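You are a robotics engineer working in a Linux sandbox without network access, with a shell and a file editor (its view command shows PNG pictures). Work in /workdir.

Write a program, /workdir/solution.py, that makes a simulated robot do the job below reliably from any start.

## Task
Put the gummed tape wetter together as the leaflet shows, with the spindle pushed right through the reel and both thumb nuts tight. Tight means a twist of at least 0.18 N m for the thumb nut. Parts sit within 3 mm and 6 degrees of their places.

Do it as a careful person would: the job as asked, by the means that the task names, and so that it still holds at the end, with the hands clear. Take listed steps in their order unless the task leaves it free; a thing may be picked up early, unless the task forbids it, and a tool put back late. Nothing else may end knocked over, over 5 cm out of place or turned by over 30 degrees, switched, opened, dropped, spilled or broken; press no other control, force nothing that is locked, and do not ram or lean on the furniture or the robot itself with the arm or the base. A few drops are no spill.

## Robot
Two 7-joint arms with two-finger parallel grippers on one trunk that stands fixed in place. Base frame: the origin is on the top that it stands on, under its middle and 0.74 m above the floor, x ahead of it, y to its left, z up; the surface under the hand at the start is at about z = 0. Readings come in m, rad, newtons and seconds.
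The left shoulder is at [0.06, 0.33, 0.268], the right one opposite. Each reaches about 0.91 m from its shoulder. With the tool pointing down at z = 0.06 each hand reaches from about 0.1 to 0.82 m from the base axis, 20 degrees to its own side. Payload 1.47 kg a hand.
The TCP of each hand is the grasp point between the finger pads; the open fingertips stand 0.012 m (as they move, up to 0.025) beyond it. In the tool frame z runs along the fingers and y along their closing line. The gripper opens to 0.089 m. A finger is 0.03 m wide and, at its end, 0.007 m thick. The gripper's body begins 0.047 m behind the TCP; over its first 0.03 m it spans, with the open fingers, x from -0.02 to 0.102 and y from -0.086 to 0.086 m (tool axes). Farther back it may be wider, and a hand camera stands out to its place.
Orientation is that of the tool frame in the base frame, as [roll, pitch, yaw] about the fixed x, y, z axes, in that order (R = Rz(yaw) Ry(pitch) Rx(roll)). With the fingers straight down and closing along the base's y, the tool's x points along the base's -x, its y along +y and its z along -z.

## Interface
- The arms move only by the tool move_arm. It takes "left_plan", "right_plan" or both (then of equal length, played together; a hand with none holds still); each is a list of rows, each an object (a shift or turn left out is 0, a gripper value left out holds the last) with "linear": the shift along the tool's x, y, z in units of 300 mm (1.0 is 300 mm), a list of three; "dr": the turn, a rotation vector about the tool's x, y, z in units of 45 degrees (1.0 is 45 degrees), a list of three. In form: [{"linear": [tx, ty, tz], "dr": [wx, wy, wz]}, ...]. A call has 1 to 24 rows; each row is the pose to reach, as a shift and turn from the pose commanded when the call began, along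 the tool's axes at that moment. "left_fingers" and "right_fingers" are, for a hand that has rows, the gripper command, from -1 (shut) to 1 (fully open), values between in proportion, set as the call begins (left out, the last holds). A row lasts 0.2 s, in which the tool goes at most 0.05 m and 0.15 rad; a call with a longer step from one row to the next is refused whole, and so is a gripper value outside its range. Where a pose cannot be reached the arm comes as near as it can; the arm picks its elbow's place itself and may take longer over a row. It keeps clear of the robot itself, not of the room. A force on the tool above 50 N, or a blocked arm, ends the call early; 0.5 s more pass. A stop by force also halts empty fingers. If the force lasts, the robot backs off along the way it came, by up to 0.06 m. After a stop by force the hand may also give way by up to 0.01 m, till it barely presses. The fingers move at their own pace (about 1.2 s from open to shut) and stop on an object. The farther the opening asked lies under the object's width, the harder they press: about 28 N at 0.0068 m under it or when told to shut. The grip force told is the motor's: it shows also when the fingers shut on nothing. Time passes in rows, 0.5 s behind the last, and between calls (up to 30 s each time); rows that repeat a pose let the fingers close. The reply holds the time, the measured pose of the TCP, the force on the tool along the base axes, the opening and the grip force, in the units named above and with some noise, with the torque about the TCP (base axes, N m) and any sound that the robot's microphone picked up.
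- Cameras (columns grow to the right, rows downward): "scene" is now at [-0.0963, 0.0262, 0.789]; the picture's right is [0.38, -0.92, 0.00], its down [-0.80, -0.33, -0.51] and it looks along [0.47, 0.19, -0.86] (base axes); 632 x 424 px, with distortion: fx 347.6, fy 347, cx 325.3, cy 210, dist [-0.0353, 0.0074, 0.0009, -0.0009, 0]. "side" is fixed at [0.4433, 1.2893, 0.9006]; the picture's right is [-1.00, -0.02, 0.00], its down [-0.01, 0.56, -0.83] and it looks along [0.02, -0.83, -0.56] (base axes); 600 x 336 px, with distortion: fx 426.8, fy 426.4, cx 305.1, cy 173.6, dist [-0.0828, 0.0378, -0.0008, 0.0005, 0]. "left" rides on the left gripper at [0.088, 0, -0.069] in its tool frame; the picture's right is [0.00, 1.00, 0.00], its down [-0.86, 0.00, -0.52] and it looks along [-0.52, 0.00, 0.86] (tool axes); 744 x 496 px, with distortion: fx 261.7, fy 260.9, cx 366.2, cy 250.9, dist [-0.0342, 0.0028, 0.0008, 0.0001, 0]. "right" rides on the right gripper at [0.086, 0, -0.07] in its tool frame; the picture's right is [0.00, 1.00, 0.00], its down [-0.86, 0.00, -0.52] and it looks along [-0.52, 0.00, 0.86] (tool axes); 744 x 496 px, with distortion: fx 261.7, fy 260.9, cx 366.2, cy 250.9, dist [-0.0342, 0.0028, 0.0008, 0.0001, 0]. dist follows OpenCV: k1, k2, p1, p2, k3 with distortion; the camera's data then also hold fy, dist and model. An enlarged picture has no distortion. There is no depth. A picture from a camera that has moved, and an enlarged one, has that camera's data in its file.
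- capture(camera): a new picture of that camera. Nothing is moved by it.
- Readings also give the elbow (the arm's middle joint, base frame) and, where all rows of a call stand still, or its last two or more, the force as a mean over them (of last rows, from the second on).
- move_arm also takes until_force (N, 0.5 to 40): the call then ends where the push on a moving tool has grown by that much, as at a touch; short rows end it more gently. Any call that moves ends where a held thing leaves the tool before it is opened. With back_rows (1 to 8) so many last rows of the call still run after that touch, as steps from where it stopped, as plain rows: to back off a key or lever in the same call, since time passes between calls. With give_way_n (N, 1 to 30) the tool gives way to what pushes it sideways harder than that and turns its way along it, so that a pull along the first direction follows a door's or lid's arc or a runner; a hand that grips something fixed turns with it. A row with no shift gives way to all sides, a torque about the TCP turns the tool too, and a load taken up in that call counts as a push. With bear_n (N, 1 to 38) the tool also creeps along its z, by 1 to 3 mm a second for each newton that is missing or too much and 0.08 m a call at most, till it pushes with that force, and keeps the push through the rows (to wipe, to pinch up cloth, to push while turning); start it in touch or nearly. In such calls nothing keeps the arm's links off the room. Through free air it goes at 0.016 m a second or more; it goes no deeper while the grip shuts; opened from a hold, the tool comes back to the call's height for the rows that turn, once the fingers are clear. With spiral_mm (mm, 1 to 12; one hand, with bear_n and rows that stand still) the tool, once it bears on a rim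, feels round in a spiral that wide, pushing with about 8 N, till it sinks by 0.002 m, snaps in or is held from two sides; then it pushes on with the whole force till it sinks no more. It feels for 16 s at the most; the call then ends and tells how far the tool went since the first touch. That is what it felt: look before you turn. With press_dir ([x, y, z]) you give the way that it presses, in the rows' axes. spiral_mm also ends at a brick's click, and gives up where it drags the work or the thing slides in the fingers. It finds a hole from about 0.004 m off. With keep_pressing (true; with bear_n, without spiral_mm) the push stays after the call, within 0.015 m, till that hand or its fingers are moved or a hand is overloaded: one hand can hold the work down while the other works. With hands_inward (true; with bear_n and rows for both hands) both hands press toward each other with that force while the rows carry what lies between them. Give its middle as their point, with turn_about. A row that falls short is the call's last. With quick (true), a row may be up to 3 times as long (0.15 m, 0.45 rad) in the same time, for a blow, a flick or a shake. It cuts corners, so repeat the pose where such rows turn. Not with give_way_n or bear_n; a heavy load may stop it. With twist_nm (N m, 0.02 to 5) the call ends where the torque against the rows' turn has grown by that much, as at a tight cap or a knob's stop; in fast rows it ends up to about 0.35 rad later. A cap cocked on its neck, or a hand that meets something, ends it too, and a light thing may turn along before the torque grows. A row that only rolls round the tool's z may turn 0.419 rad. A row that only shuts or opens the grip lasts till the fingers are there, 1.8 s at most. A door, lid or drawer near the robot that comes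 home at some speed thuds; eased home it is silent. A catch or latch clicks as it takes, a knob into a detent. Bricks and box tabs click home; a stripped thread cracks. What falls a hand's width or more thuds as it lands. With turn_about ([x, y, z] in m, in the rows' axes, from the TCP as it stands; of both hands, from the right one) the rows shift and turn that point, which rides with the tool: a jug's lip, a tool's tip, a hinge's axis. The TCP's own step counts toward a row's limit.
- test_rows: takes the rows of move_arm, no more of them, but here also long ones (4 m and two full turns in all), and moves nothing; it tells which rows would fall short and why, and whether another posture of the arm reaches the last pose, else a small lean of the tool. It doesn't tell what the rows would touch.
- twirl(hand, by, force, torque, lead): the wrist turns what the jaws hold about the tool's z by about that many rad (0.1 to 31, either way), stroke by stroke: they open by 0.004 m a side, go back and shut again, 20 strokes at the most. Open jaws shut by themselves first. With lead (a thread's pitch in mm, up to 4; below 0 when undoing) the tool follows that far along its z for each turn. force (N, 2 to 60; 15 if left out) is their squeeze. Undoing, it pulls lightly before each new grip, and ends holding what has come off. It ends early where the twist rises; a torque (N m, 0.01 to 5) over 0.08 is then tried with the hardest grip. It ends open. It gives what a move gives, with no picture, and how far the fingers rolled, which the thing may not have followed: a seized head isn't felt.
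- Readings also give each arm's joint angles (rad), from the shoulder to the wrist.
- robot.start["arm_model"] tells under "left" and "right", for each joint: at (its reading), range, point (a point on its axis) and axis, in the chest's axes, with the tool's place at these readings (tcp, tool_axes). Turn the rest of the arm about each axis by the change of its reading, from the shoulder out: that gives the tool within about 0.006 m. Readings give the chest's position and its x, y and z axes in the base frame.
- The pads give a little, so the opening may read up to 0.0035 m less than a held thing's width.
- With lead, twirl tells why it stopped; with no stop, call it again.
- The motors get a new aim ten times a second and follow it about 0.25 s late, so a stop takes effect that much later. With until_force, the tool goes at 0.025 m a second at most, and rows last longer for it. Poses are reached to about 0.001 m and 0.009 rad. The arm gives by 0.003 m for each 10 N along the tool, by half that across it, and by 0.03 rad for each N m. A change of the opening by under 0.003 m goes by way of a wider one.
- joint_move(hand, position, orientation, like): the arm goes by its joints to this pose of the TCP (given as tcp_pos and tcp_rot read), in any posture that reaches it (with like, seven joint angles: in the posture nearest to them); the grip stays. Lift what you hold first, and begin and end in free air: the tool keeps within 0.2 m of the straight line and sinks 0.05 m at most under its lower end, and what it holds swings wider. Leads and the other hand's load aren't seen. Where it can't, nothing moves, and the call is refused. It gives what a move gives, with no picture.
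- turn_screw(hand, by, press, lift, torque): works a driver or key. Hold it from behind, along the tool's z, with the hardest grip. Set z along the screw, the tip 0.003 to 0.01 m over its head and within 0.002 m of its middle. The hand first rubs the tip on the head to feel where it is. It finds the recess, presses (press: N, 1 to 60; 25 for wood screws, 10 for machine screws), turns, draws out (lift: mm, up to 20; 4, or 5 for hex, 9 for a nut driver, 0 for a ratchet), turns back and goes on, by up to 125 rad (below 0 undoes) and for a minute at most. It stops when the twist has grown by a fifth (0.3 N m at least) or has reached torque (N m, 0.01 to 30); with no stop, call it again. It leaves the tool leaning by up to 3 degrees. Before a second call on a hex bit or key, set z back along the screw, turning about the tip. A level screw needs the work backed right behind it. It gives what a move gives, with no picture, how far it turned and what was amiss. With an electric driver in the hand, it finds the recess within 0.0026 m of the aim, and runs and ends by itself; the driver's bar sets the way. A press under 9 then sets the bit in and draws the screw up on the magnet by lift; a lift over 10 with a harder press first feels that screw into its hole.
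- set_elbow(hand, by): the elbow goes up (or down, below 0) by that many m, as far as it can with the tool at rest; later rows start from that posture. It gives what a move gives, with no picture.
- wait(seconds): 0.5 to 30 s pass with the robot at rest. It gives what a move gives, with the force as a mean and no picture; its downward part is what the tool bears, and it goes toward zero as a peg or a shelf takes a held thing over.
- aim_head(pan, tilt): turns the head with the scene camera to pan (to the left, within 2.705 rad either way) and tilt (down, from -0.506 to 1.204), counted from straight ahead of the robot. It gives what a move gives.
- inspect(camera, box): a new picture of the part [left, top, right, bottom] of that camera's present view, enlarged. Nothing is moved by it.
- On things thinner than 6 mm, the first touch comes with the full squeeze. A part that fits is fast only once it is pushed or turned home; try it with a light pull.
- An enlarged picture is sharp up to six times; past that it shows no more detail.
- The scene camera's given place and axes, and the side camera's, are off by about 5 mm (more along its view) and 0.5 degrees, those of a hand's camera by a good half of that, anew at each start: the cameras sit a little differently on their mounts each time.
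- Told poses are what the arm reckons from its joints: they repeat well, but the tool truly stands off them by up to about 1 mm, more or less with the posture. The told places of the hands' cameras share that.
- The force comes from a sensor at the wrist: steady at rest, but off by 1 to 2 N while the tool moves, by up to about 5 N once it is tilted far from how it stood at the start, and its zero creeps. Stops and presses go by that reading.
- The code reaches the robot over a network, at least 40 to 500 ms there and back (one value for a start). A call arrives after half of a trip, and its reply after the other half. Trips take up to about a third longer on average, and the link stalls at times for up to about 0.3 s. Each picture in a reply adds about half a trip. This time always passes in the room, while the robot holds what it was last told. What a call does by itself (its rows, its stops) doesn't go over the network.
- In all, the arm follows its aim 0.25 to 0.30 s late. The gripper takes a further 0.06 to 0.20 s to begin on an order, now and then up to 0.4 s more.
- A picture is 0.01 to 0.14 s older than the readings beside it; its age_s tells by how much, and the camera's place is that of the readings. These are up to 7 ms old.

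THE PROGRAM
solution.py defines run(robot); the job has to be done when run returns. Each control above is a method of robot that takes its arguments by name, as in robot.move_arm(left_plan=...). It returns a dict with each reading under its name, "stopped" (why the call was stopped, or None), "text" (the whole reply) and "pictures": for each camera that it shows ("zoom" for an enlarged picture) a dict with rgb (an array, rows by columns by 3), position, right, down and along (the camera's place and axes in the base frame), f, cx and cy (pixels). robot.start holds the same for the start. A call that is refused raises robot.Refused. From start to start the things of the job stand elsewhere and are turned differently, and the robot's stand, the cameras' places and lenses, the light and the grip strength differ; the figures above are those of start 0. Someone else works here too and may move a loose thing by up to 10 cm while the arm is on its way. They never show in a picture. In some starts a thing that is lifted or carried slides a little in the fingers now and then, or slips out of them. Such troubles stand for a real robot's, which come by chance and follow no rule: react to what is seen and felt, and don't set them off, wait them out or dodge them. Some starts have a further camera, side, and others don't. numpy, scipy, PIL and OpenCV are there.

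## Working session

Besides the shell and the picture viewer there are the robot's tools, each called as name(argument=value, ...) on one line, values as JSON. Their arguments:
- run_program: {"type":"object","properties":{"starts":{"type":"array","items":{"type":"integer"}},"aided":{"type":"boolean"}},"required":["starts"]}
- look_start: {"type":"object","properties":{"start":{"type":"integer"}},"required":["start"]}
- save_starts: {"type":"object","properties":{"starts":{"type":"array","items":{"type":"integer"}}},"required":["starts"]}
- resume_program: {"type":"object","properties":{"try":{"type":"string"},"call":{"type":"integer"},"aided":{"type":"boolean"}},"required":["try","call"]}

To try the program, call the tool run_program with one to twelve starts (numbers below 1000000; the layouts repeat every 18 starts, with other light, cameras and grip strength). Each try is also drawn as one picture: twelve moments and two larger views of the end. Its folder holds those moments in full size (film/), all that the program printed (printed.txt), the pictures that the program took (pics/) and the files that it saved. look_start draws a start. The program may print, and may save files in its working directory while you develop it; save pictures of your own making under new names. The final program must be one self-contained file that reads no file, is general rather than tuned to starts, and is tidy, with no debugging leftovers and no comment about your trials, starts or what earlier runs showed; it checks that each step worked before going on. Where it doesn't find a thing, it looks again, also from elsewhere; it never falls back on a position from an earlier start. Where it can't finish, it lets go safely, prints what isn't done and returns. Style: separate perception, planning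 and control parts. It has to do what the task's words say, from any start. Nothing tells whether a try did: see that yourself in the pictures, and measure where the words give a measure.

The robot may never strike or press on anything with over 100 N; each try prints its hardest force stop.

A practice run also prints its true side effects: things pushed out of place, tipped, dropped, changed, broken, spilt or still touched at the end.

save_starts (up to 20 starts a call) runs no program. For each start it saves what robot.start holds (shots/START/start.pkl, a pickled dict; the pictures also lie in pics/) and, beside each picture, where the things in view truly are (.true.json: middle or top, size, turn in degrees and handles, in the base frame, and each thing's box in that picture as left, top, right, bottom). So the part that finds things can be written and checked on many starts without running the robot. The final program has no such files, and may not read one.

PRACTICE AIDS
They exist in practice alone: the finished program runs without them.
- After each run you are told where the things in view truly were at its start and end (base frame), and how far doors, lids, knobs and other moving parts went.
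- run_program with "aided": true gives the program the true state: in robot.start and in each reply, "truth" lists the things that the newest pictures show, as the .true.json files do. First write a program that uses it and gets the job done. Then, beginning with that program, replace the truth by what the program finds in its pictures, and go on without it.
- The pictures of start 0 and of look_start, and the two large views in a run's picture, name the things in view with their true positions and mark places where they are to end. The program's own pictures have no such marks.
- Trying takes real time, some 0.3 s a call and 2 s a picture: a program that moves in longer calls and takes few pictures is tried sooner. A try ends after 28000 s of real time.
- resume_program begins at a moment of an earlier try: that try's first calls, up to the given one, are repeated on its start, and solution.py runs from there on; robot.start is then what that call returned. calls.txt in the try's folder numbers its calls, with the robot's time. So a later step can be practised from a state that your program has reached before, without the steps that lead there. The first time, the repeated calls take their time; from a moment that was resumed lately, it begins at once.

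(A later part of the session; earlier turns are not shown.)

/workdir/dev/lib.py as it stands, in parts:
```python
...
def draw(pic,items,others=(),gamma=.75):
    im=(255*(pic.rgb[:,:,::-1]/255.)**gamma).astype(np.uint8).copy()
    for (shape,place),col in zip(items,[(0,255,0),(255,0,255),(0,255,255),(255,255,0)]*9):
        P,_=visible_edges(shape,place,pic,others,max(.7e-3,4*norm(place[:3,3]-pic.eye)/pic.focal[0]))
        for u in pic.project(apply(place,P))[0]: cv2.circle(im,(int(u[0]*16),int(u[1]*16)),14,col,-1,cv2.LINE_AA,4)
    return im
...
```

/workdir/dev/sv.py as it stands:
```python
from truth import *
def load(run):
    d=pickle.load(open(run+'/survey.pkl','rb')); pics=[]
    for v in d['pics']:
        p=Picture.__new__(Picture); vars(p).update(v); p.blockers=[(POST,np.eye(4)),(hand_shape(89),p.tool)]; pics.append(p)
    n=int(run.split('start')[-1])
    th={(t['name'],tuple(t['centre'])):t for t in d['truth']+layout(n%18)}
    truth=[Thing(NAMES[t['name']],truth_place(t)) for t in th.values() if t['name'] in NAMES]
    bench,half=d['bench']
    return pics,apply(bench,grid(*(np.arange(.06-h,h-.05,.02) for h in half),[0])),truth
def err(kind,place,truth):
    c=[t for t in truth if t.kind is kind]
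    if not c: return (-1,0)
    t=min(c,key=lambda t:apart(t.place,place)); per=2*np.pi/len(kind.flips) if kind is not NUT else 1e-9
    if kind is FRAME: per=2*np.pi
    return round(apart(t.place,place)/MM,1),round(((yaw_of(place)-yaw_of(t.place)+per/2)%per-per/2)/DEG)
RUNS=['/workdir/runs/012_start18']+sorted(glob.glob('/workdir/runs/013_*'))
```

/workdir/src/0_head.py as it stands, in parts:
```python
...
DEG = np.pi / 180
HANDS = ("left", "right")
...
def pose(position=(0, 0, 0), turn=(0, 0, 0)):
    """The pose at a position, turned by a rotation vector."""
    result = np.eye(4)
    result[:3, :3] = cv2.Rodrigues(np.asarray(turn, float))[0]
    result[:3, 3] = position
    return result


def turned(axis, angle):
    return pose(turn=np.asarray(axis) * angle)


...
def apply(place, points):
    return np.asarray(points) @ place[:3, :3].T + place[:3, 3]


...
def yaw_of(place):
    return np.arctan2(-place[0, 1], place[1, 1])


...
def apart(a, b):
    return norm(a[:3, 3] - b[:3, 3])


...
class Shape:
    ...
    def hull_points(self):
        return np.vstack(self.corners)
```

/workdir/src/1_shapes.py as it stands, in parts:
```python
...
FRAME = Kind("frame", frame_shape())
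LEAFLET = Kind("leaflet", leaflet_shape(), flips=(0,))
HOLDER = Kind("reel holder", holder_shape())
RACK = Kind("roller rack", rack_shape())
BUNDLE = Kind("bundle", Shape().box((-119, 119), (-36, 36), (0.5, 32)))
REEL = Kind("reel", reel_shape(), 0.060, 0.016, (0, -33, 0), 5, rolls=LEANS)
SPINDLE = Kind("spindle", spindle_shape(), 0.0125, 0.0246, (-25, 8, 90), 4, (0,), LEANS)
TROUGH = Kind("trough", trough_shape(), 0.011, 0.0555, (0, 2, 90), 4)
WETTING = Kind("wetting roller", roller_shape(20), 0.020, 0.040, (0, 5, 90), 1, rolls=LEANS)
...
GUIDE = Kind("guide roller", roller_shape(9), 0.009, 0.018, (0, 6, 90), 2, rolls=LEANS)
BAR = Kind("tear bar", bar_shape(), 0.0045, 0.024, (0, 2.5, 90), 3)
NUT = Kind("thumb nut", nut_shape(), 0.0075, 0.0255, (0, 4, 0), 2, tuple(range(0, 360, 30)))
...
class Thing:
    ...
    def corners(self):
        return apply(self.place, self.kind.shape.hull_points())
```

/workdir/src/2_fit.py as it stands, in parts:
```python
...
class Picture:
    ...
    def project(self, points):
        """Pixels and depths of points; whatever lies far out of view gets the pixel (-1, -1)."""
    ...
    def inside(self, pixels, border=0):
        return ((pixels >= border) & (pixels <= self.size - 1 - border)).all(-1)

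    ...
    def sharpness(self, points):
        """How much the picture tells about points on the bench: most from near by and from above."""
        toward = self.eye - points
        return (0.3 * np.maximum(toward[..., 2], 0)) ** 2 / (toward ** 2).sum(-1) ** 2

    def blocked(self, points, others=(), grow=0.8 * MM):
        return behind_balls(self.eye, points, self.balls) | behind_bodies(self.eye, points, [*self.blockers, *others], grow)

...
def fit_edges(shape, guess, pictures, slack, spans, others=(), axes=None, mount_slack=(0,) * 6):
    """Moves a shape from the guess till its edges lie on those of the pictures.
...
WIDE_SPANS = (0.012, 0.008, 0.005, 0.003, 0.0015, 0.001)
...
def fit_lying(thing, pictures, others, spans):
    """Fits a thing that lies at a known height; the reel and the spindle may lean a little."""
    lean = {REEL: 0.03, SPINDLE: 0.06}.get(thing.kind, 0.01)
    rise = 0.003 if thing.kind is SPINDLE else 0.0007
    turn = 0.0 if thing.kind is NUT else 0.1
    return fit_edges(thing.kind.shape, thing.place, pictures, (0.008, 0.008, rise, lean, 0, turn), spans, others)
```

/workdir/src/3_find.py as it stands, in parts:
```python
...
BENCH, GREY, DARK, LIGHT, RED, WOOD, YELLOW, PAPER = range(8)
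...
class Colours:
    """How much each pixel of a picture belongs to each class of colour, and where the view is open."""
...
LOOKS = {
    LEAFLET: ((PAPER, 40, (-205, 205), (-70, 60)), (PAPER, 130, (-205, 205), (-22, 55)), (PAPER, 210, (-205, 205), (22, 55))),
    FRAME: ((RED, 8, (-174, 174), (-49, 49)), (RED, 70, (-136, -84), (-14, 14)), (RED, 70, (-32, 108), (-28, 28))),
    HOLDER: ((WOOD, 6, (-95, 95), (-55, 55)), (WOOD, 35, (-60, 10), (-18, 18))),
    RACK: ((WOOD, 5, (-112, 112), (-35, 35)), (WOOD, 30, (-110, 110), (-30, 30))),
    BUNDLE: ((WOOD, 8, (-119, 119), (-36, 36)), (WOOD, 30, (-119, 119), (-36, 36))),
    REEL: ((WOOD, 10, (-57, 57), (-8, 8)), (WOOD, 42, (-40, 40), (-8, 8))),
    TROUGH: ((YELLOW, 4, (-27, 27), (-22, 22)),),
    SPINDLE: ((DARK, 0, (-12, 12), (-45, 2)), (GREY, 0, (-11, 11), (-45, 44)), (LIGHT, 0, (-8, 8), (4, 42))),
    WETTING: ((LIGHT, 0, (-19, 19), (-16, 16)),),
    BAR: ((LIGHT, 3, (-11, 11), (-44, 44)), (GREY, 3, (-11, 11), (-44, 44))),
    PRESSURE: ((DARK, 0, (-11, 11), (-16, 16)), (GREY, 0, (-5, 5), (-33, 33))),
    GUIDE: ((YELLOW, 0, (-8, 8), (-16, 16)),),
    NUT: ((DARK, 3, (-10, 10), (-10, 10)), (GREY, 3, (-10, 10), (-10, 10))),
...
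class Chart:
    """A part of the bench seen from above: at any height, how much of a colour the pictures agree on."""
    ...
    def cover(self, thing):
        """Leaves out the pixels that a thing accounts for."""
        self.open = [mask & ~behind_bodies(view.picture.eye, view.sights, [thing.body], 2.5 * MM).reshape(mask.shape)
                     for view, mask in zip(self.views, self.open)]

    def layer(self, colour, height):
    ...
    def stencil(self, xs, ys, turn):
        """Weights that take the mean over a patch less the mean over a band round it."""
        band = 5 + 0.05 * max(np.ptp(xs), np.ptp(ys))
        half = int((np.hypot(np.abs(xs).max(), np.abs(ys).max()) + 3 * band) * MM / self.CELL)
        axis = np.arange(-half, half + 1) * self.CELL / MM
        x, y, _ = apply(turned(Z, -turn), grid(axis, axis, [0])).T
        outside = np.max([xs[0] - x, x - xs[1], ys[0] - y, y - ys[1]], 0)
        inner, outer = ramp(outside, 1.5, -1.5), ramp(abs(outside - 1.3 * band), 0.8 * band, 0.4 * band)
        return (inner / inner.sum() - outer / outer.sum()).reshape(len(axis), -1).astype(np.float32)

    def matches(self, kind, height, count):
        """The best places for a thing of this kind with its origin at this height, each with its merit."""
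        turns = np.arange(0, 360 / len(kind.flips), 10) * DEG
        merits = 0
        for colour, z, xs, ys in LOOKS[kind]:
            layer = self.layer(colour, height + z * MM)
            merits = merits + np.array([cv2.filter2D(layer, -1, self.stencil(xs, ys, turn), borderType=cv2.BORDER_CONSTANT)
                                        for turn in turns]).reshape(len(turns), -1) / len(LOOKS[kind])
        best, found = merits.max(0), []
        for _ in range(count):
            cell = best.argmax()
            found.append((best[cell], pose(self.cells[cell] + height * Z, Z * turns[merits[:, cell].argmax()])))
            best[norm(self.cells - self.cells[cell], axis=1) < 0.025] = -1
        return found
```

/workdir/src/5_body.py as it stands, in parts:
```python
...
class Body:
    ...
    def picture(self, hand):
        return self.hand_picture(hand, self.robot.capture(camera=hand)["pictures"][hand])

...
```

View /workdir/tmp/m.png

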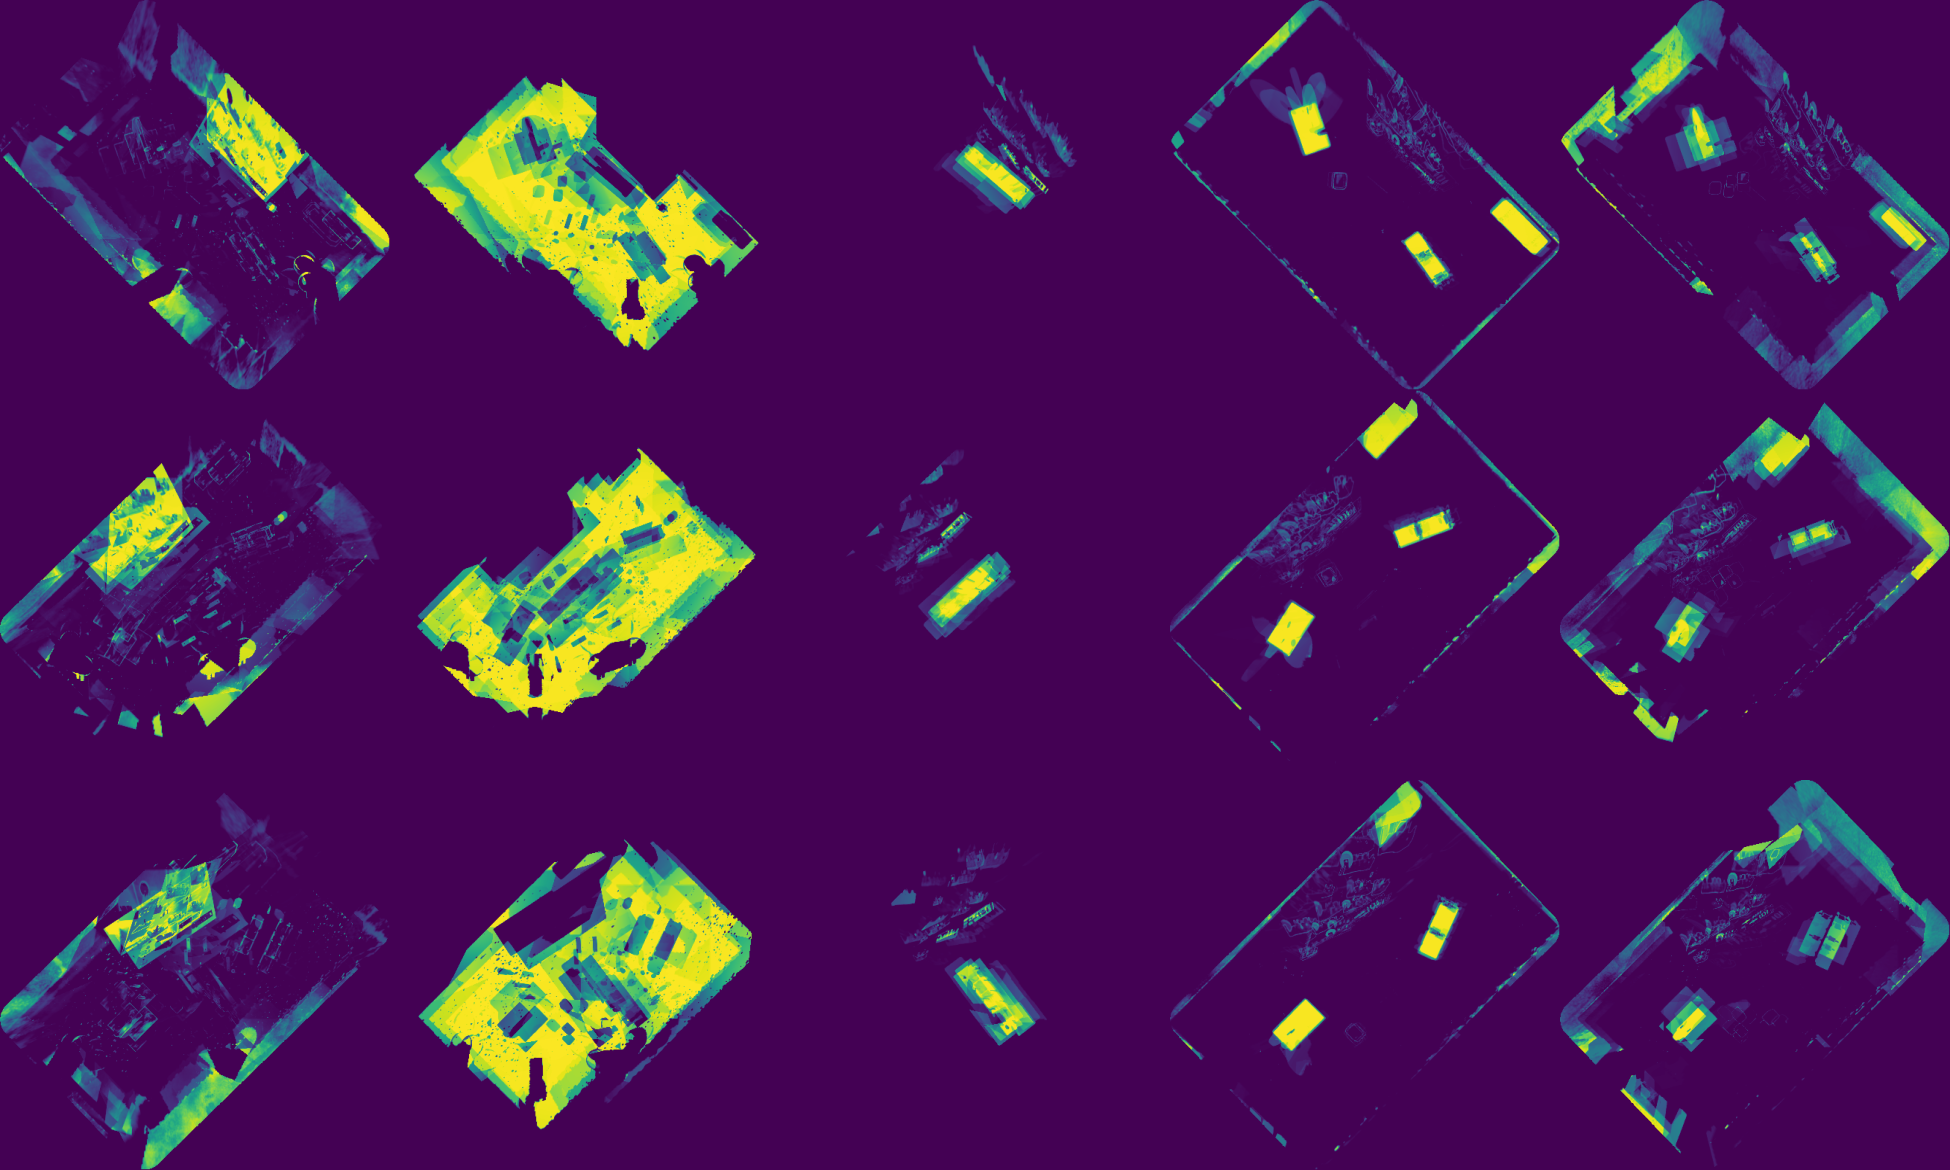

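```bash
cd /workdir; python - <<'E'
p='/workdir/src/3_find.py'; s=open(p).read()
a=s.index('    LEAFLET: (('); b=s.index('    TROUGH: ((')
s=s[:a]+'''    LEAFLET: ((PAPER, 5, (-205, 205), (-88, -68)), (PAPER, 255, (-205, 205), (20, 42)), (PAPER, 130, (-205, 205), (-70, 30))),
    FRAME: ((RED, 8, (-174, 174), (-49, 49)),),
    HOLDER: ((WOOD, 6, (-95, 95), (-55, 55)),),
    RACK: ((WOOD, 5, (-112, 112), (-35, 35)),),
    BUNDLE: ((WOOD, 16, (-119, 119), (-36, 36)),),
    REEL: ((WOOD, 10, (-57, 57), (-8, 8)), (WOOD, 42, (-40, 40), (-8, 8))),
'''+s[b:]
s=s.replace('band = 5 + 0.05 * max(np.ptp(xs), np.ptp(ys))','band = min(5 + 0.05 * max(np.ptp(xs), np.ptp(ys)), 10)')
s=s.replace("turns = np.arange(0, 360 / len(kind.flips), 10) * DEG","turns = np.arange(0, 360 if kind in (LEAFLET, SPINDLE) else 10 if kind is NUT else 180, 10 if kind.width else 4) * DEG")
open(p,'w').write(s)
E
cd dev; cat > t12.py <<'E'
from sv import *
for run in RUNS[int(sys.argv[1]):int(sys.argv[2])]:
    pics,spots,truth=load(run); t0=time.time()
    ch=Chart([Colours(p) for p in pics],spots); out=run[-7:]; done=[]
    for kind in (LEAFLET,FRAME,HOLDER,RACK,BUNDLE,REEL):
        h={REEL:.068,GUIDE:.031}.get(kind,kind.rest)
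        m=ch.matches(kind,h,2); out+=f" | {kind.name[:6]} "
        for a,p in m:
            e=err(kind,p,truth); out+=f"{a:.2f}({e[0]:.0f},{e[1]})"
            ps=sorted(pics,key=lambda q:-(q.sharpness(p[:3,3])*(q.inside(q.project(apply(p,kind.shape.hull_points()))[0]).mean())))[:4]
            for fl in (0,np.pi) if kind in (FRAME,HOLDER) else (0,):
                f=fit_edges(kind.shape,p@turned(Z,fl),ps,(.015,.015,.001,.003,.003,.1),(0.02,)+WIDE_SPANS,done); e=err(kind,f.place,truth); out+=f">{f.support:.2f}({e[0]:.0f},{e[1]}) "
        for t in truth:
            if t.kind is kind: ch.cover(t); done.append(t.body)
    print(out,round(time.time()-t0),flush=True)
E
(OMP_NUM_THREADS=1 python t12.py 0 7 > ../tmp/a.txt & OMP_NUM_THREADS=1 python t12.py 7 13 > ../tmp/b.txt; wait); cat ../tmp/a.txt ../tmp/b.txt
```

```text
start18 | leafle 0.32(12,-1)>0.65(3,-1) 0.28(37,-1)>0.47(34,0)  | frame 0.90(2,179)>0.30(5,-180) >0.52(6,0) 0.74(26,179)>0.26(26,-178) >0.36(20,1)  | reel h 0.82(2,1)>0.46(7,0) >0.49(7,0) 0.64(27,1)>0.46(7,0) >0.49(7,0)  | roller 0.82(4,0)>0.53(6,0) 0.70(29,0)>0.51(25,0)  | bundle 0.83(6,-1)>0.61(6,-1) 0.70(28,-1)>0.49(26,-1)  | reel 0.53(2,1)>0.52(7,1) 0.46(534,21)>0.25(537,15)  12
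start19 | leafle 0.29(11,3)>0.66(4,0) 0.25(25,3)>0.66(4,0)  | frame 0.90(2,-2)>0.56(4,0) >0.36(4,-180) 0.75(27,-2)>0.40(24,0) >0.35(29,-180)  | reel h 0.88(2,1)>0.47(5,0) >0.48(5,0) 0.69(824,5)>0.38(824,6) >0.36(829,6)  | roller 0.81(3,-1)>0.55(6,1) 0.70(27,3)>0.48(9,1)  | bundle 0.73(8,-1)>0.63(9,0) 0.62(19,-1)>0.63(9,0)  | reel 0.58(3,1)>0.60(6,0) 0.44(24,-29)>0.20(21,-31)  11
start20 | leafle 0.19(143,-65)>0.24(145,-64) 0.19(79,167)>0.35(66,165)  | frame 0.92(3,178)>0.33(4,179) >0.58(2,0) 0.78(23,178)>0.30(15,179) >0.39(17,-1)  | reel h 0.91(2,2)>0.65(2,1) >0.70(2,1) 0.69(25,2)>0.65(2,1) >0.70(2,1)  | roller 0.80(2,0)>0.72(5,0) 0.68(27,0)>0.66(19,0)  | bundle 0.75(9,-1)>0.80(1,0) 0.64(17,-1)>0.80(1,0)  | reel 0.70(1053,-76)>0.29(1048,-72) 0.65(1045,-76)>0.33(1043,-74)  11
start21 | leafle 0.23(66,3)>0.47(63,0) 0.22(5,3)>0.71(7,0)  | frame 0.82(3,-180)>0.36(1,-180) >0.60(6,1) 0.71(30,-180)>0.32(26,180) >0.36(20,1)  | reel h 0.88(3,1)>0.45(4,0) >0.50(2,0) 0.77(882,-11)>0.43(878,-11) >0.45(887,-11)  | roller 0.78(4,2)>0.57(8,1) 0.66(29,2)>0.58(8,1)  | bundle 0.59(-1,0)>0.62(-1,0) 0.52(-1,0)>0.58(-1,0)  | reel 0.54(7,-17)>0.62(3,-2) 0.54(372,83)>0.34(374,74)  11
start22 | leafle 0.27(9,2)>0.79(7,0) 0.25(22,2)>0.66(2,0)  | frame 0.89(3,-180)>0.36(1,180) >0.66(6,0) 0.76(23,-180)>0.35(19,179) >0.44(18,0)  | reel h 0.92(3,0)>0.58(3,0) >0.61(2,0) 0.69(876,-16)>0.52(885,-21) >0.54(886,-19)  | roller 0.78(5,1)>0.60(4,0) 0.66(29,1)>0.59(8,0)  | bundle 0.55(-1,0)>0.75(-1,0) 0.48(-1,0)>0.58(-1,0)  | reel 0.61(334,-42)>0.35(341,-43) 0.54(309,-32)>0.41(301,-30)  11
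start23 | leafle 0.30(9,1)>0.70(3,0) 0.26(87,-179)>0.93(107,-179)  | frame 0.85(3,-178)>0.38(7,-180) >0.54(3,-1) 0.71(23,-178)>0.31(22,-180) >0.40(18,0)  | reel h 0.86(3,1)>0.48(4,0) >0.52(4,0) 0.67(24,-3)>0.43(13,0) >0.42(13,0)  | roller 0.83(4,1)>0.64(5,0) 0.72(22,1)>0.55(3,2)  | bundle 0.47(-1,0)>0.17(-1,0) 0.47(-1,0)>0.18(-1,0)  | reel 0.57(4,3)>0.66(6,-1) 0.50(297,23)>0.32(299,26)  11
start24 | leafle 0.32(11,2)>0.68(2,0) 0.29(23,2)>0.60(1,0)  | frame 0.88(1,-179)>0.36(4,180) >0.59(4,0) 0.73(25,-179)>0.31(37,-180) >0.38(20,0)  | reel h 0.88(1,2)>0.45(4,0) >0.53(4,0) 0.64(26,2)>0.32(29,0) >0.53(4,0)  | roller 0.81(1,1)>0.71(4,0) 0.72(24,1)>0.64(27,0)  | bundle 0.61(-1,0)>0.77(-1,0) 0.52(-1,0)>0.77(-1,0)  | reel 0.55(395,72)>0.32(379,62) 0.55(4,2)>0.55(3,0)  11
start25 | leafle 0.25(20,0)>0.66(3,0) 0.23(44,0)>0.40(25,0)  | frame 0.88(2,179)>0.38(2,180) >0.67(3,0) 0.73(24,179)>0.39(26,180) >0.40(19,0)  | reel h 0.86(2,2)>0.52(4,0) >0.60(4,0) 0.63(25,2)>0.44(17,0) >0.43(35,0)  | roller 0.76(2,-2)>0.53(1,0) 0.68(25,-2)>0.46(23,0)  | bundle 0.60(3,-1)>0.64(5,0) 0.48(23,-1)>0.64(5,0)  | reel 0.64(2,0)>0.77(4,0) 0.43(484,-30)>0.39(468,-25)  12
start26 | leafle 0.28(784,12)>0.20(785,12) 0.27(768,12)>0.22(775,8)  | frame 0.77(2,-1)>0.62(3,0) >0.41(4,-180) 0.62(24,-1)>0.44(19,0) >0.35(23,180)  | reel h 0.91(1,1)>0.49(2,0) >0.50(2,0) 0.68(25,1)>0.41(32,0) >0.41(10,0)  | roller 0.77(3,1)>0.62(5,0) 0.65(26,1)>0.60(6,0)  | bundle 0.57(-1,0)>0.64(-1,0) 0.45(-1,0)>0.57(-1,0)  | reel 0.66(4,5)>0.67(3,0) 0.47(465,5)>0.33(463,4)  11
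start27 | leafle 0.26(9,-1)>0.88(7,0) 0.25(83,-1)>0.48(82,0)  | frame 0.92(0,1)>0.71(5,0) >0.42(5,-180) 0.77(26,1)>0.48(18,0) >0.35(33,-180)  | reel h 0.84(3,-2)>0.50(4,0) >0.53(4,0) 0.64(27,-2)>0.50(4,0) >0.53(4,0)  | roller 0.78(2,1)>0.61(1,0) 0.76(356,21)>0.43(352,23)  | bundle 0.83(8,-1)>0.60(1,0) 0.71(19,-1)>0.60(1,0)  | reel 0.59(825,12)>0.22(819,16) 0.58(5,2)>0.63(4,-1)  11
start28 | leafle 0.30(22,2)>0.80(2,0) 0.27(48,2)>0.47(39,0)  | frame 0.84(1,-180)>0.34(5,180) >0.63(2,-1) 0.70(27,-180)>0.28(38,180) >0.35(19,-1)  | reel h 0.87(4,0)>0.52(3,0) >0.59(3,0) 0.64(970,-36)>0.38(960,-35) >0.39(963,-35)  | roller 0.81(4,-1)>0.68(2,0) 0.70(24,-1)>0.60(19,0)  | bundle 0.66(9,-1)>0.84(4,0) 0.59(17,-1)>0.84(4,0)  | reel 0.57(5,0)>0.75(3,-1) 0.44(562,-40)>0.29(562,-36)  11
start29 | leafle 0.34(752,2)>0.18(760,8) 0.33(769,2)>0.12(770,8)  | frame 0.86(1,-178)>0.40(4,-180) >0.67(4,0) 0.74(26,-178)>0.32(26,-180) >0.38(18,0)  | reel h 0.93(0,0)>0.53(2,0) >0.57(2,0) 0.70(25,0)>0.53(2,0) >0.57(2,0)  | roller 0.78(2,0)>0.72(5,0) 0.66(25,0)>0.63(21,0)  | bundle 0.50(-1,0)>0.72(-1,0) 0.42(-1,0)>0.58(-1,0)  | reel 0.64(6,-2)>0.77(2,-1) 0.51(31,-2)>0.75(3,0)  12
start30 | leafle 0.27(10,-1)>0.63(4,-2) 0.22(33,-1)>0.48(16,0)  | frame 0.90(3,-180)>0.33(5,179) >0.56(2,-1) 0.75(24,-180)>0.29(30,-180) >0.40(22,0)  | reel h 0.79(2,-1)>0.48(8,0) >0.54(8,0) 0.63(1011,-21)>0.33(1002,-16) >0.38(1003,-20)  | roller 0.79(2,1)>0.68(6,0) 0.69(25,1)>0.64(11,0)  | bundle 0.62(7,-1)>0.62(7,0) 0.53(20,-1)>0.61(7,0)  | reel 0.56(7,-5)>0.54(6,0) 0.50(460,-25)>0.32(466,-27)  12
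```

```bash
cd /workdir; python - <<'E'
p='/workdir/src/3_find.py'; s=open(p).read()
a=s.index('    LEAFLET: (('); b=s.index('    FRAME: ((')
s=s[:a]+s[b:]
s=s.replace('''    HOLDER: ((WOOD''','''    LEAFLET: ((PAPER, 5, (-210, 210), (-95, 70)),),
    HOLDER: ((WOOD''')
s=s.replace('''    WETTING: ((LIGHT, 0, (-19, 19), (-16, 16)),),
    BAR: ((LIGHT, 3, (-11, 11), (-44, 44)), (GREY, 3, (-11, 11), (-44, 44))),
''','''    BAR: ((LIGHT, 3, (-11, 11), (-44, 44)), (GREY, 3, (-11, 11), (-44, 44))),
    WETTING: ((LIGHT, 0, (-19, 19), (-16, 16)), (GREY, 0, (-16, 16), (-22, 22))),
''')
s=s.replace("best[norm(self.cells - self.cells[cell], axis=1) < 0.025] = -1","best[norm(self.cells - self.cells[cell], axis=1) < (0.025 if kind.width else 0.07)] = -1")
s+='''

def best_pictures(pictures, thing, others, count=4):
    """The pictures that show a thing best."""
    def worth(picture):
        seen = picture.inside(picture.project(points)[0], 4) & ~picture.blocked(points, others)
        return seen.mean() ** 2 * picture.sharpness(thing.place[:3, 3])

    points = thing.corners()
    points = points[::len(points) // 30 + 1] + 0.002 * Z
    return sorted(pictures, key=worth, reverse=True)[:count]


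def search(chart, kind, known):
    """The likeliest place of a further thing of this kind, by its colours and its edges, and how sure that is."""
    heights = {REEL: (0.068,), GUIDE: (0.031, kind.rest)}.get(kind, (kind.rest,))
    guesses = [match for height in heights for match in chart.matches(kind, height, 3)]
    guesses = [guess for guess in guesses if guess[0] > max(merit for merit, _ in guesses) - 0.15]
    if kind is REEL:
        guesses += [(0.6, holder.place @ pose((x, 0, 0.068))) for holder in known if holder.kind is HOLDER for x in (-0.025, 0.025)]
    turns = {FRAME: (0, 180), LEAFLET: (0, 180), HOLDER: (0, 180), SPINDLE: (0, 180), WETTING: (0, 45, 90, 135)}.get(kind, (0,))
    options = []
    for (merit, place), turn in product(guesses, turns):
        thing = Thing(kind, place @ turned(Z, turn * DEG))
        others = [other.body for other in known]
        fit = fit_lying(thing, best_pictures([view.picture for view in chart.views], thing, others), others, WIDE_SPANS)
        options.append((merit + fit.support, merit, fit))
    return sorted(options, key=lambda option: -option[0])
'''
open(p,'w').write(s)
E
cd dev; cat > t12.py <<'E'
from sv import *
for run in RUNS[int(sys.argv[1]):int(sys.argv[2])]:
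    pics,spots,truth=load(run); t0=time.time()
    ch=Chart([Colours(p) for p in pics],spots); out=run[-7:]; known=[]
    for kind in [*LOOKS][:-2]+[GUIDE,GUIDE,NUT,NUT]:
        if kind is TROUGH:
            for h in HANDS:
                ps=[p for p in pics if p.camera==h]; F=known[0]
                f=fit_edges(FRAME.shape,F.place,ps,(.003,.003,.0005,.002,.002,.01),WIDE_SPANS,[k.body for k in known[1:]],mount_slack=(0.004, 0.004, 0.008, 0.006, 0.006, 0.006))
                for p in ps: p.place=p.told@f.mount
        o=search(ch,kind,known); _,m,f=o[0]; e=err(kind,f.place,truth)
        alt=[x for x in o if apart(x[2].place,f.place)>.02 or (kind is not NUT and abs(np.cos(yaw_of(x[2].place)-yaw_of(f.place))-(1 if kind in(FRAME,LEAFLET,SPINDLE) else np.sign(np.cos(yaw_of(x[2].place)-yaw_of(f.place)))))>.1)]
        out+=f" |{kind.name[:6]} {m:.2f}+{f.support:.2f}({e[0]:.0f},{e[1]})"+(f" alt-{o[0][0]-alt[0][0]:.2f}" if alt and kind not in(NUT,GUIDE) else '')+('!!!' if e[0]>10 or abs(e[1])>6 else '')
        known.append(Thing(kind,f.place))
        if kind is not RACK: ch.cover(known[-1])
    print(out,round(time.time()-t0),flush=True)
E
(OMP_NUM_THREADS=1 python t12.py 0 7 > ../tmp/a.txt & OMP_NUM_THREADS=1 python t12.py 7 13 > ../tmp/b.txt; wait); cat ../tmp/a.txt ../tmp/b.txt
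```

```text
start18 |frame 0.89+0.52(6,0) alt-0.21 |leafle 0.42+0.44(68,177) alt-0.06!!! |reel h 0.82+0.49(7,0) |roller 0.82+0.52(6,0) |bundle 0.83+0.62(6,0) alt-0.29 |reel 0.55+0.61(6,0) alt-0.20 |trough 0.92+0.65(2,1) |spindl 0.62+0.71(3,0) alt-0.22 |tear b 0.95+0.77(2,0) |wettin 0.84+0.78(2,-1) alt-0.37 |pressu 0.80+0.75(3,1) |guide  0.92+0.75(3,1) |guide  0.90+0.67(2,0) |thumb  0.83+0.83(3,0) |thumb  0.77+0.86(3,0) 18
start19 |frame 0.90+0.58(7,0) alt-0.25 |leafle 0.36+0.52(93,-178) alt-0.04!!! |reel h 0.88+0.44(4,0) |roller 0.81+0.54(5,1) |bundle 0.73+0.57(7,0) alt-0.15 |reel 0.60+0.62(6,0) alt-0.35 |trough 0.93+0.73(2,0) |spindl 0.82+0.62(3,178) alt-0.13!!! |tear b 0.97+0.83(1,0) |wettin 0.75+0.75(1,0) alt-0.38 |pressu 0.89+0.74(2,-1) |guide  0.91+0.65(1,0) |guide  0.91+0.57(1,-2) |thumb  0.90+0.83(2,0) |thumb  0.89+0.82(2,0) 18
start20 |frame 0.89+0.58(2,0) alt-0.25 |leafle 0.47+0.56(71,178) alt-0.20!!! |reel h 0.91+0.62(2,1) |roller 0.80+0.72(5,0) |bundle 0.75+0.67(8,0) alt-0.26 |reel 0.60+0.71(1,0) alt-0.35 |trough 0.94+0.81(2,0) |spindl 0.76+0.68(1,-1) alt-0.11 |tear b 0.95+0.81(1,0) |wettin 0.71+0.78(2,0) alt-0.34 |pressu 0.87+0.75(1,0) |guide  0.90+0.61(1,1) |guide  0.90+0.56(0,2) |thumb  0.87+0.82(1,0) |thumb  0.90+0.78(0,0) 17
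start21 |frame 0.82+0.56(5,0) alt-0.20 |leafle 0.45+0.52(140,179) alt-0.05!!! |reel h 0.88+0.50(1,0) alt-0.10 |roller 0.78+0.48(5,3) |bundle 0.80+0.38(-1,0) |reel 0.60+0.62(3,-1) alt-0.30 |trough 0.87+0.82(5,0) |spindl 0.76+0.71(3,0) alt-0.17 |tear b 0.92+0.82(3,0) alt-0.42 |wettin 0.68+0.79(4,-1) alt-0.29 |pressu 0.84+0.79(4,-1) alt-0.45 |guide  0.59+0.38(406,-50)!!! |guide  0.47+0.38(410,-61)!!! |thumb  0.86+0.85(3,0) |thumb  0.83+0.85(3,0) 18
start22 |frame 0.89+0.69(6,0) alt-0.32 |leafle 0.41+0.75(49,177) alt-0.21!!! |reel h 0.92+0.60(2,0) |roller 0.78+0.62(4,0) |bundle 0.78+0.39(-1,0) |reel 0.60+0.72(3,0) alt-0.31 |trough 0.93+0.92(4,0) |spindl 0.78+0.66(4,1) alt-0.23 |tear b 0.88+0.73(3,-1) alt-0.27 |wettin 0.74+0.84(4,0) alt-0.40 |pressu 0.75+0.78(3,1) alt-0.56 |guide  0.19+0.58(380,7)!!! |guide  0.24+0.52(438,-9)!!! |thumb  0.90+0.89(4,0) |thumb  0.75+0.84(4,0) 19
start23 |frame 0.85+0.61(7,0) alt-0.27 |leafle 0.33+0.63(106,-179) alt-0.02!!! |reel h 0.86+0.54(4,0) |roller 0.83+0.55(3,2) |bundle 0.78+0.51(-1,0) |reel 0.60+0.64(6,-1) alt-0.29 |trough 0.90+0.66(3,0) |spindl 0.60+0.69(7,1) alt-0.13 |tear b 0.94+0.89(4,0) |wettin 0.74+0.76(4,2) alt-0.30 |pressu 0.84+0.81(4,-2) |guide  0.24+0.47(257,52)!!! |guide  0.24+0.37(270,-33)!!! |thumb  0.80+0.85(4,0) |thumb  0.76+0.85(4,0) 18
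start24 |frame 0.88+0.59(4,0) alt-0.23 |leafle 0.39+0.27(209,55) alt-0.03!!! |reel h 0.88+0.52(4,0) |roller 0.81+0.69(2,0) |bundle 0.78+0.36(-1,0) |reel 0.57+0.64(4,0) alt-0.32 |trough 0.92+0.80(4,0) |spindl 0.82+0.63(5,-2) alt-0.16 |tear b 0.80+0.75(4,0) |wettin 0.72+0.52(6,1) alt-0.09 |pressu 0.81+0.72(2,0) |guide  0.33+0.35(460,-46)!!! |guide  0.27+0.43(459,-50)!!! |thumb  0.87+0.87(5,0) |thumb  0.84+0.88(4,0) 18
start25 |frame 0.88+0.66(2,0) alt-0.28 |leafle 0.49+0.39(44,-178) alt-0.06!!! |reel h 0.86+0.61(4,0) |roller 0.76+0.55(3,0) |bundle 0.77+0.35(388,-12)!!! |reel 0.64+0.77(4,0) alt-0.50 |trough 0.86+0.78(2,0) |spindl 0.78+0.62(2,179) alt-0.18!!! |tear b 0.94+0.89(2,0) |wettin 0.78+0.78(1,0) alt-0.33 |pressu 0.81+0.68(2,0) |guide  0.53+0.31(408,-21)!!! |guide  0.26+0.38(388,55)!!! |thumb  0.72+0.87(3,0) |thumb  0.85+0.70(2,0) 17
start26 |frame 0.77+0.62(4,0) alt-0.29 |leafle 0.33+0.36(102,-171) alt-0.07!!! |reel h 0.91+0.50(2,0) |roller 0.77+0.62(5,0) |bundle 0.77+0.36(-1,0) |reel 0.66+0.67(3,0) alt-0.43 |trough 0.93+0.85(2,0) |spindl 0.85+0.71(1,0) alt-0.20 |tear b 0.94+0.88(1,0) |wettin 0.63+0.79(2,-1) alt-0.23 |pressu 0.83+0.79(2,1) alt-0.49 |guide  0.25+0.44(521,-32)!!! |guide  0.13+0.50(520,-31)!!! |thumb  0.87+0.88(2,0) |thumb  0.82+0.89(2,0) 19
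start27 |frame 0.92+0.71(5,0) alt-0.34 |leafle 0.35+0.59(40,-180) alt-0.03!!! |reel h 0.84+0.58(4,0) |roller 0.78+0.60(1,0) alt-0.22 |bundle 0.83+0.60(2,0) alt-0.30 |reel 0.60+0.63(4,-1) alt-0.21 |trough 0.94+0.72(3,0) |spindl 0.81+0.63(2,2) alt-0.20 |tear b 0.94+0.80(3,0) |wettin 0.72+0.76(4,-1) alt-0.35 |pressu 0.78+0.74(3,0) alt-0.46 |guide  0.84+0.59(3,0) |guide  0.79+0.61(2,-2) |thumb  0.90+0.90(3,0) |thumb  0.91+0.83(2,0) 17
start28 |frame 0.84+0.63(2,0) alt-0.29 |leafle 0.39+0.35(40,-178) alt-0.09!!! |reel h 0.87+0.60(4,0) |roller 0.81+0.68(2,0) |bundle 0.66+0.85(3,0) alt-0.49 |reel 0.60+0.75(3,-1) alt-0.50 |trough 0.87+0.76(2,0) |spindl 0.75+0.63(2,1) alt-0.21 |tear b 0.94+0.76(1,0) |wettin 0.83+0.77(2,0) alt-0.35 |pressu 0.82+0.71(1,0) |guide  0.91+0.73(2,0) |guide  0.90+0.68(2,1) |thumb  0.86+0.92(1,0) |thumb  0.82+0.86(1,0) 17
start29 |frame 0.86+0.67(4,0) alt-0.27 |leafle 0.44+0.51(140,-175) alt-0.03!!! |reel h 0.93+0.58(2,0) |roller 0.78+0.72(4,0) |bundle 0.78+0.41(-1,0) |reel 0.63+0.76(2,-1) alt-0.49 |trough 0.89+0.74(3,0) |spindl 0.81+0.75(5,0) alt-0.25 |tear b 0.86+0.88(4,0) alt-0.49 |wettin 0.68+0.79(2,0) alt-0.29 |pressu 0.80+0.82(3,0) |guide  0.40+0.62(2,-3) |guide  0.25+0.50(3,4) |thumb  0.87+0.93(4,0) |thumb  0.84+0.90(4,0) 18
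start30 |frame 0.88+0.55(2,-1) alt-0.19 |leafle 0.51+0.44(42,179) alt-0.01!!! |reel h 0.79+0.49(8,0) |roller 0.79+0.69(6,0) |bundle 0.79+0.30(402,0)!!! |reel 0.60+0.56(7,-2) alt-0.29 |trough 0.95+0.79(1,0) |spindl 0.82+0.72(2,0) alt-0.21 |tear b 0.96+0.86(1,-1) |wettin 0.79+0.77(2,0) alt-0.36 |pressu 0.85+0.74(1,0) |guide  0.34+0.30(505,-66)!!! |guide  0.27+0.39(469,13)!!! |thumb  0.92+0.83(1,0) |thumb  0.84+0.80(1,0) 18
```

```bash
cd /workdir/dev; cat > t13.py <<'E'
from sv import *
rows=[];ims=[]
for run in (RUNS[1],RUNS[3],RUNS[6],RUNS[7],RUNS[8]):
    pics,spots,truth=load(run)
    ch=Chart([Colours(p) for p in pics],spots); col=[]
    for t in truth:
        if t.kind in(FRAME,RACK,HOLDER): ch.cover(t)
    L=[t for t in truth if t.kind is LEAFLET][0]
    for c,h in ((PAPER,.005),(BENCH,.003)):
        A=ch.layer(c,h); im=cv2.applyColorMap((A*255).astype(np.uint8),cv2.COLORMAP_VIRIDIS)
        q=(apply(L.place,np.array([(-.21,-.095,0),(.21,-.095,0),(.21,.095,0),(-.21,.095,0)]))-ch.cells[0])/ch.CELL
        cv2.polylines(im,[q[:,[1,0]].astype(np.int32)],True,(0,0,255)); col.append(cv2.resize(im[::-1,::-1],(390,390),interpolation=cv2.INTER_AREA))
    S=[t for t in truth if t.kind is SPINDLE][0]; p=best_pictures(pics,S,[],1)[0]; u=p.project(S.place[:3,3])[0].astype(int)
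    im=cv2.copyMakeBorder(draw(p,[S.body]),60,60,60,60,0)[u[1]:u[1]+120,u[0]:u[0]+120]; col.append(cv2.resize(im,(390,390),interpolation=cv2.INTER_CUBIC))
    rows.append(np.vstack(col))
cv2.imwrite('../tmp/m.png',np.hstack(rows))
E
python t13.py
```

```text
(no output)
```

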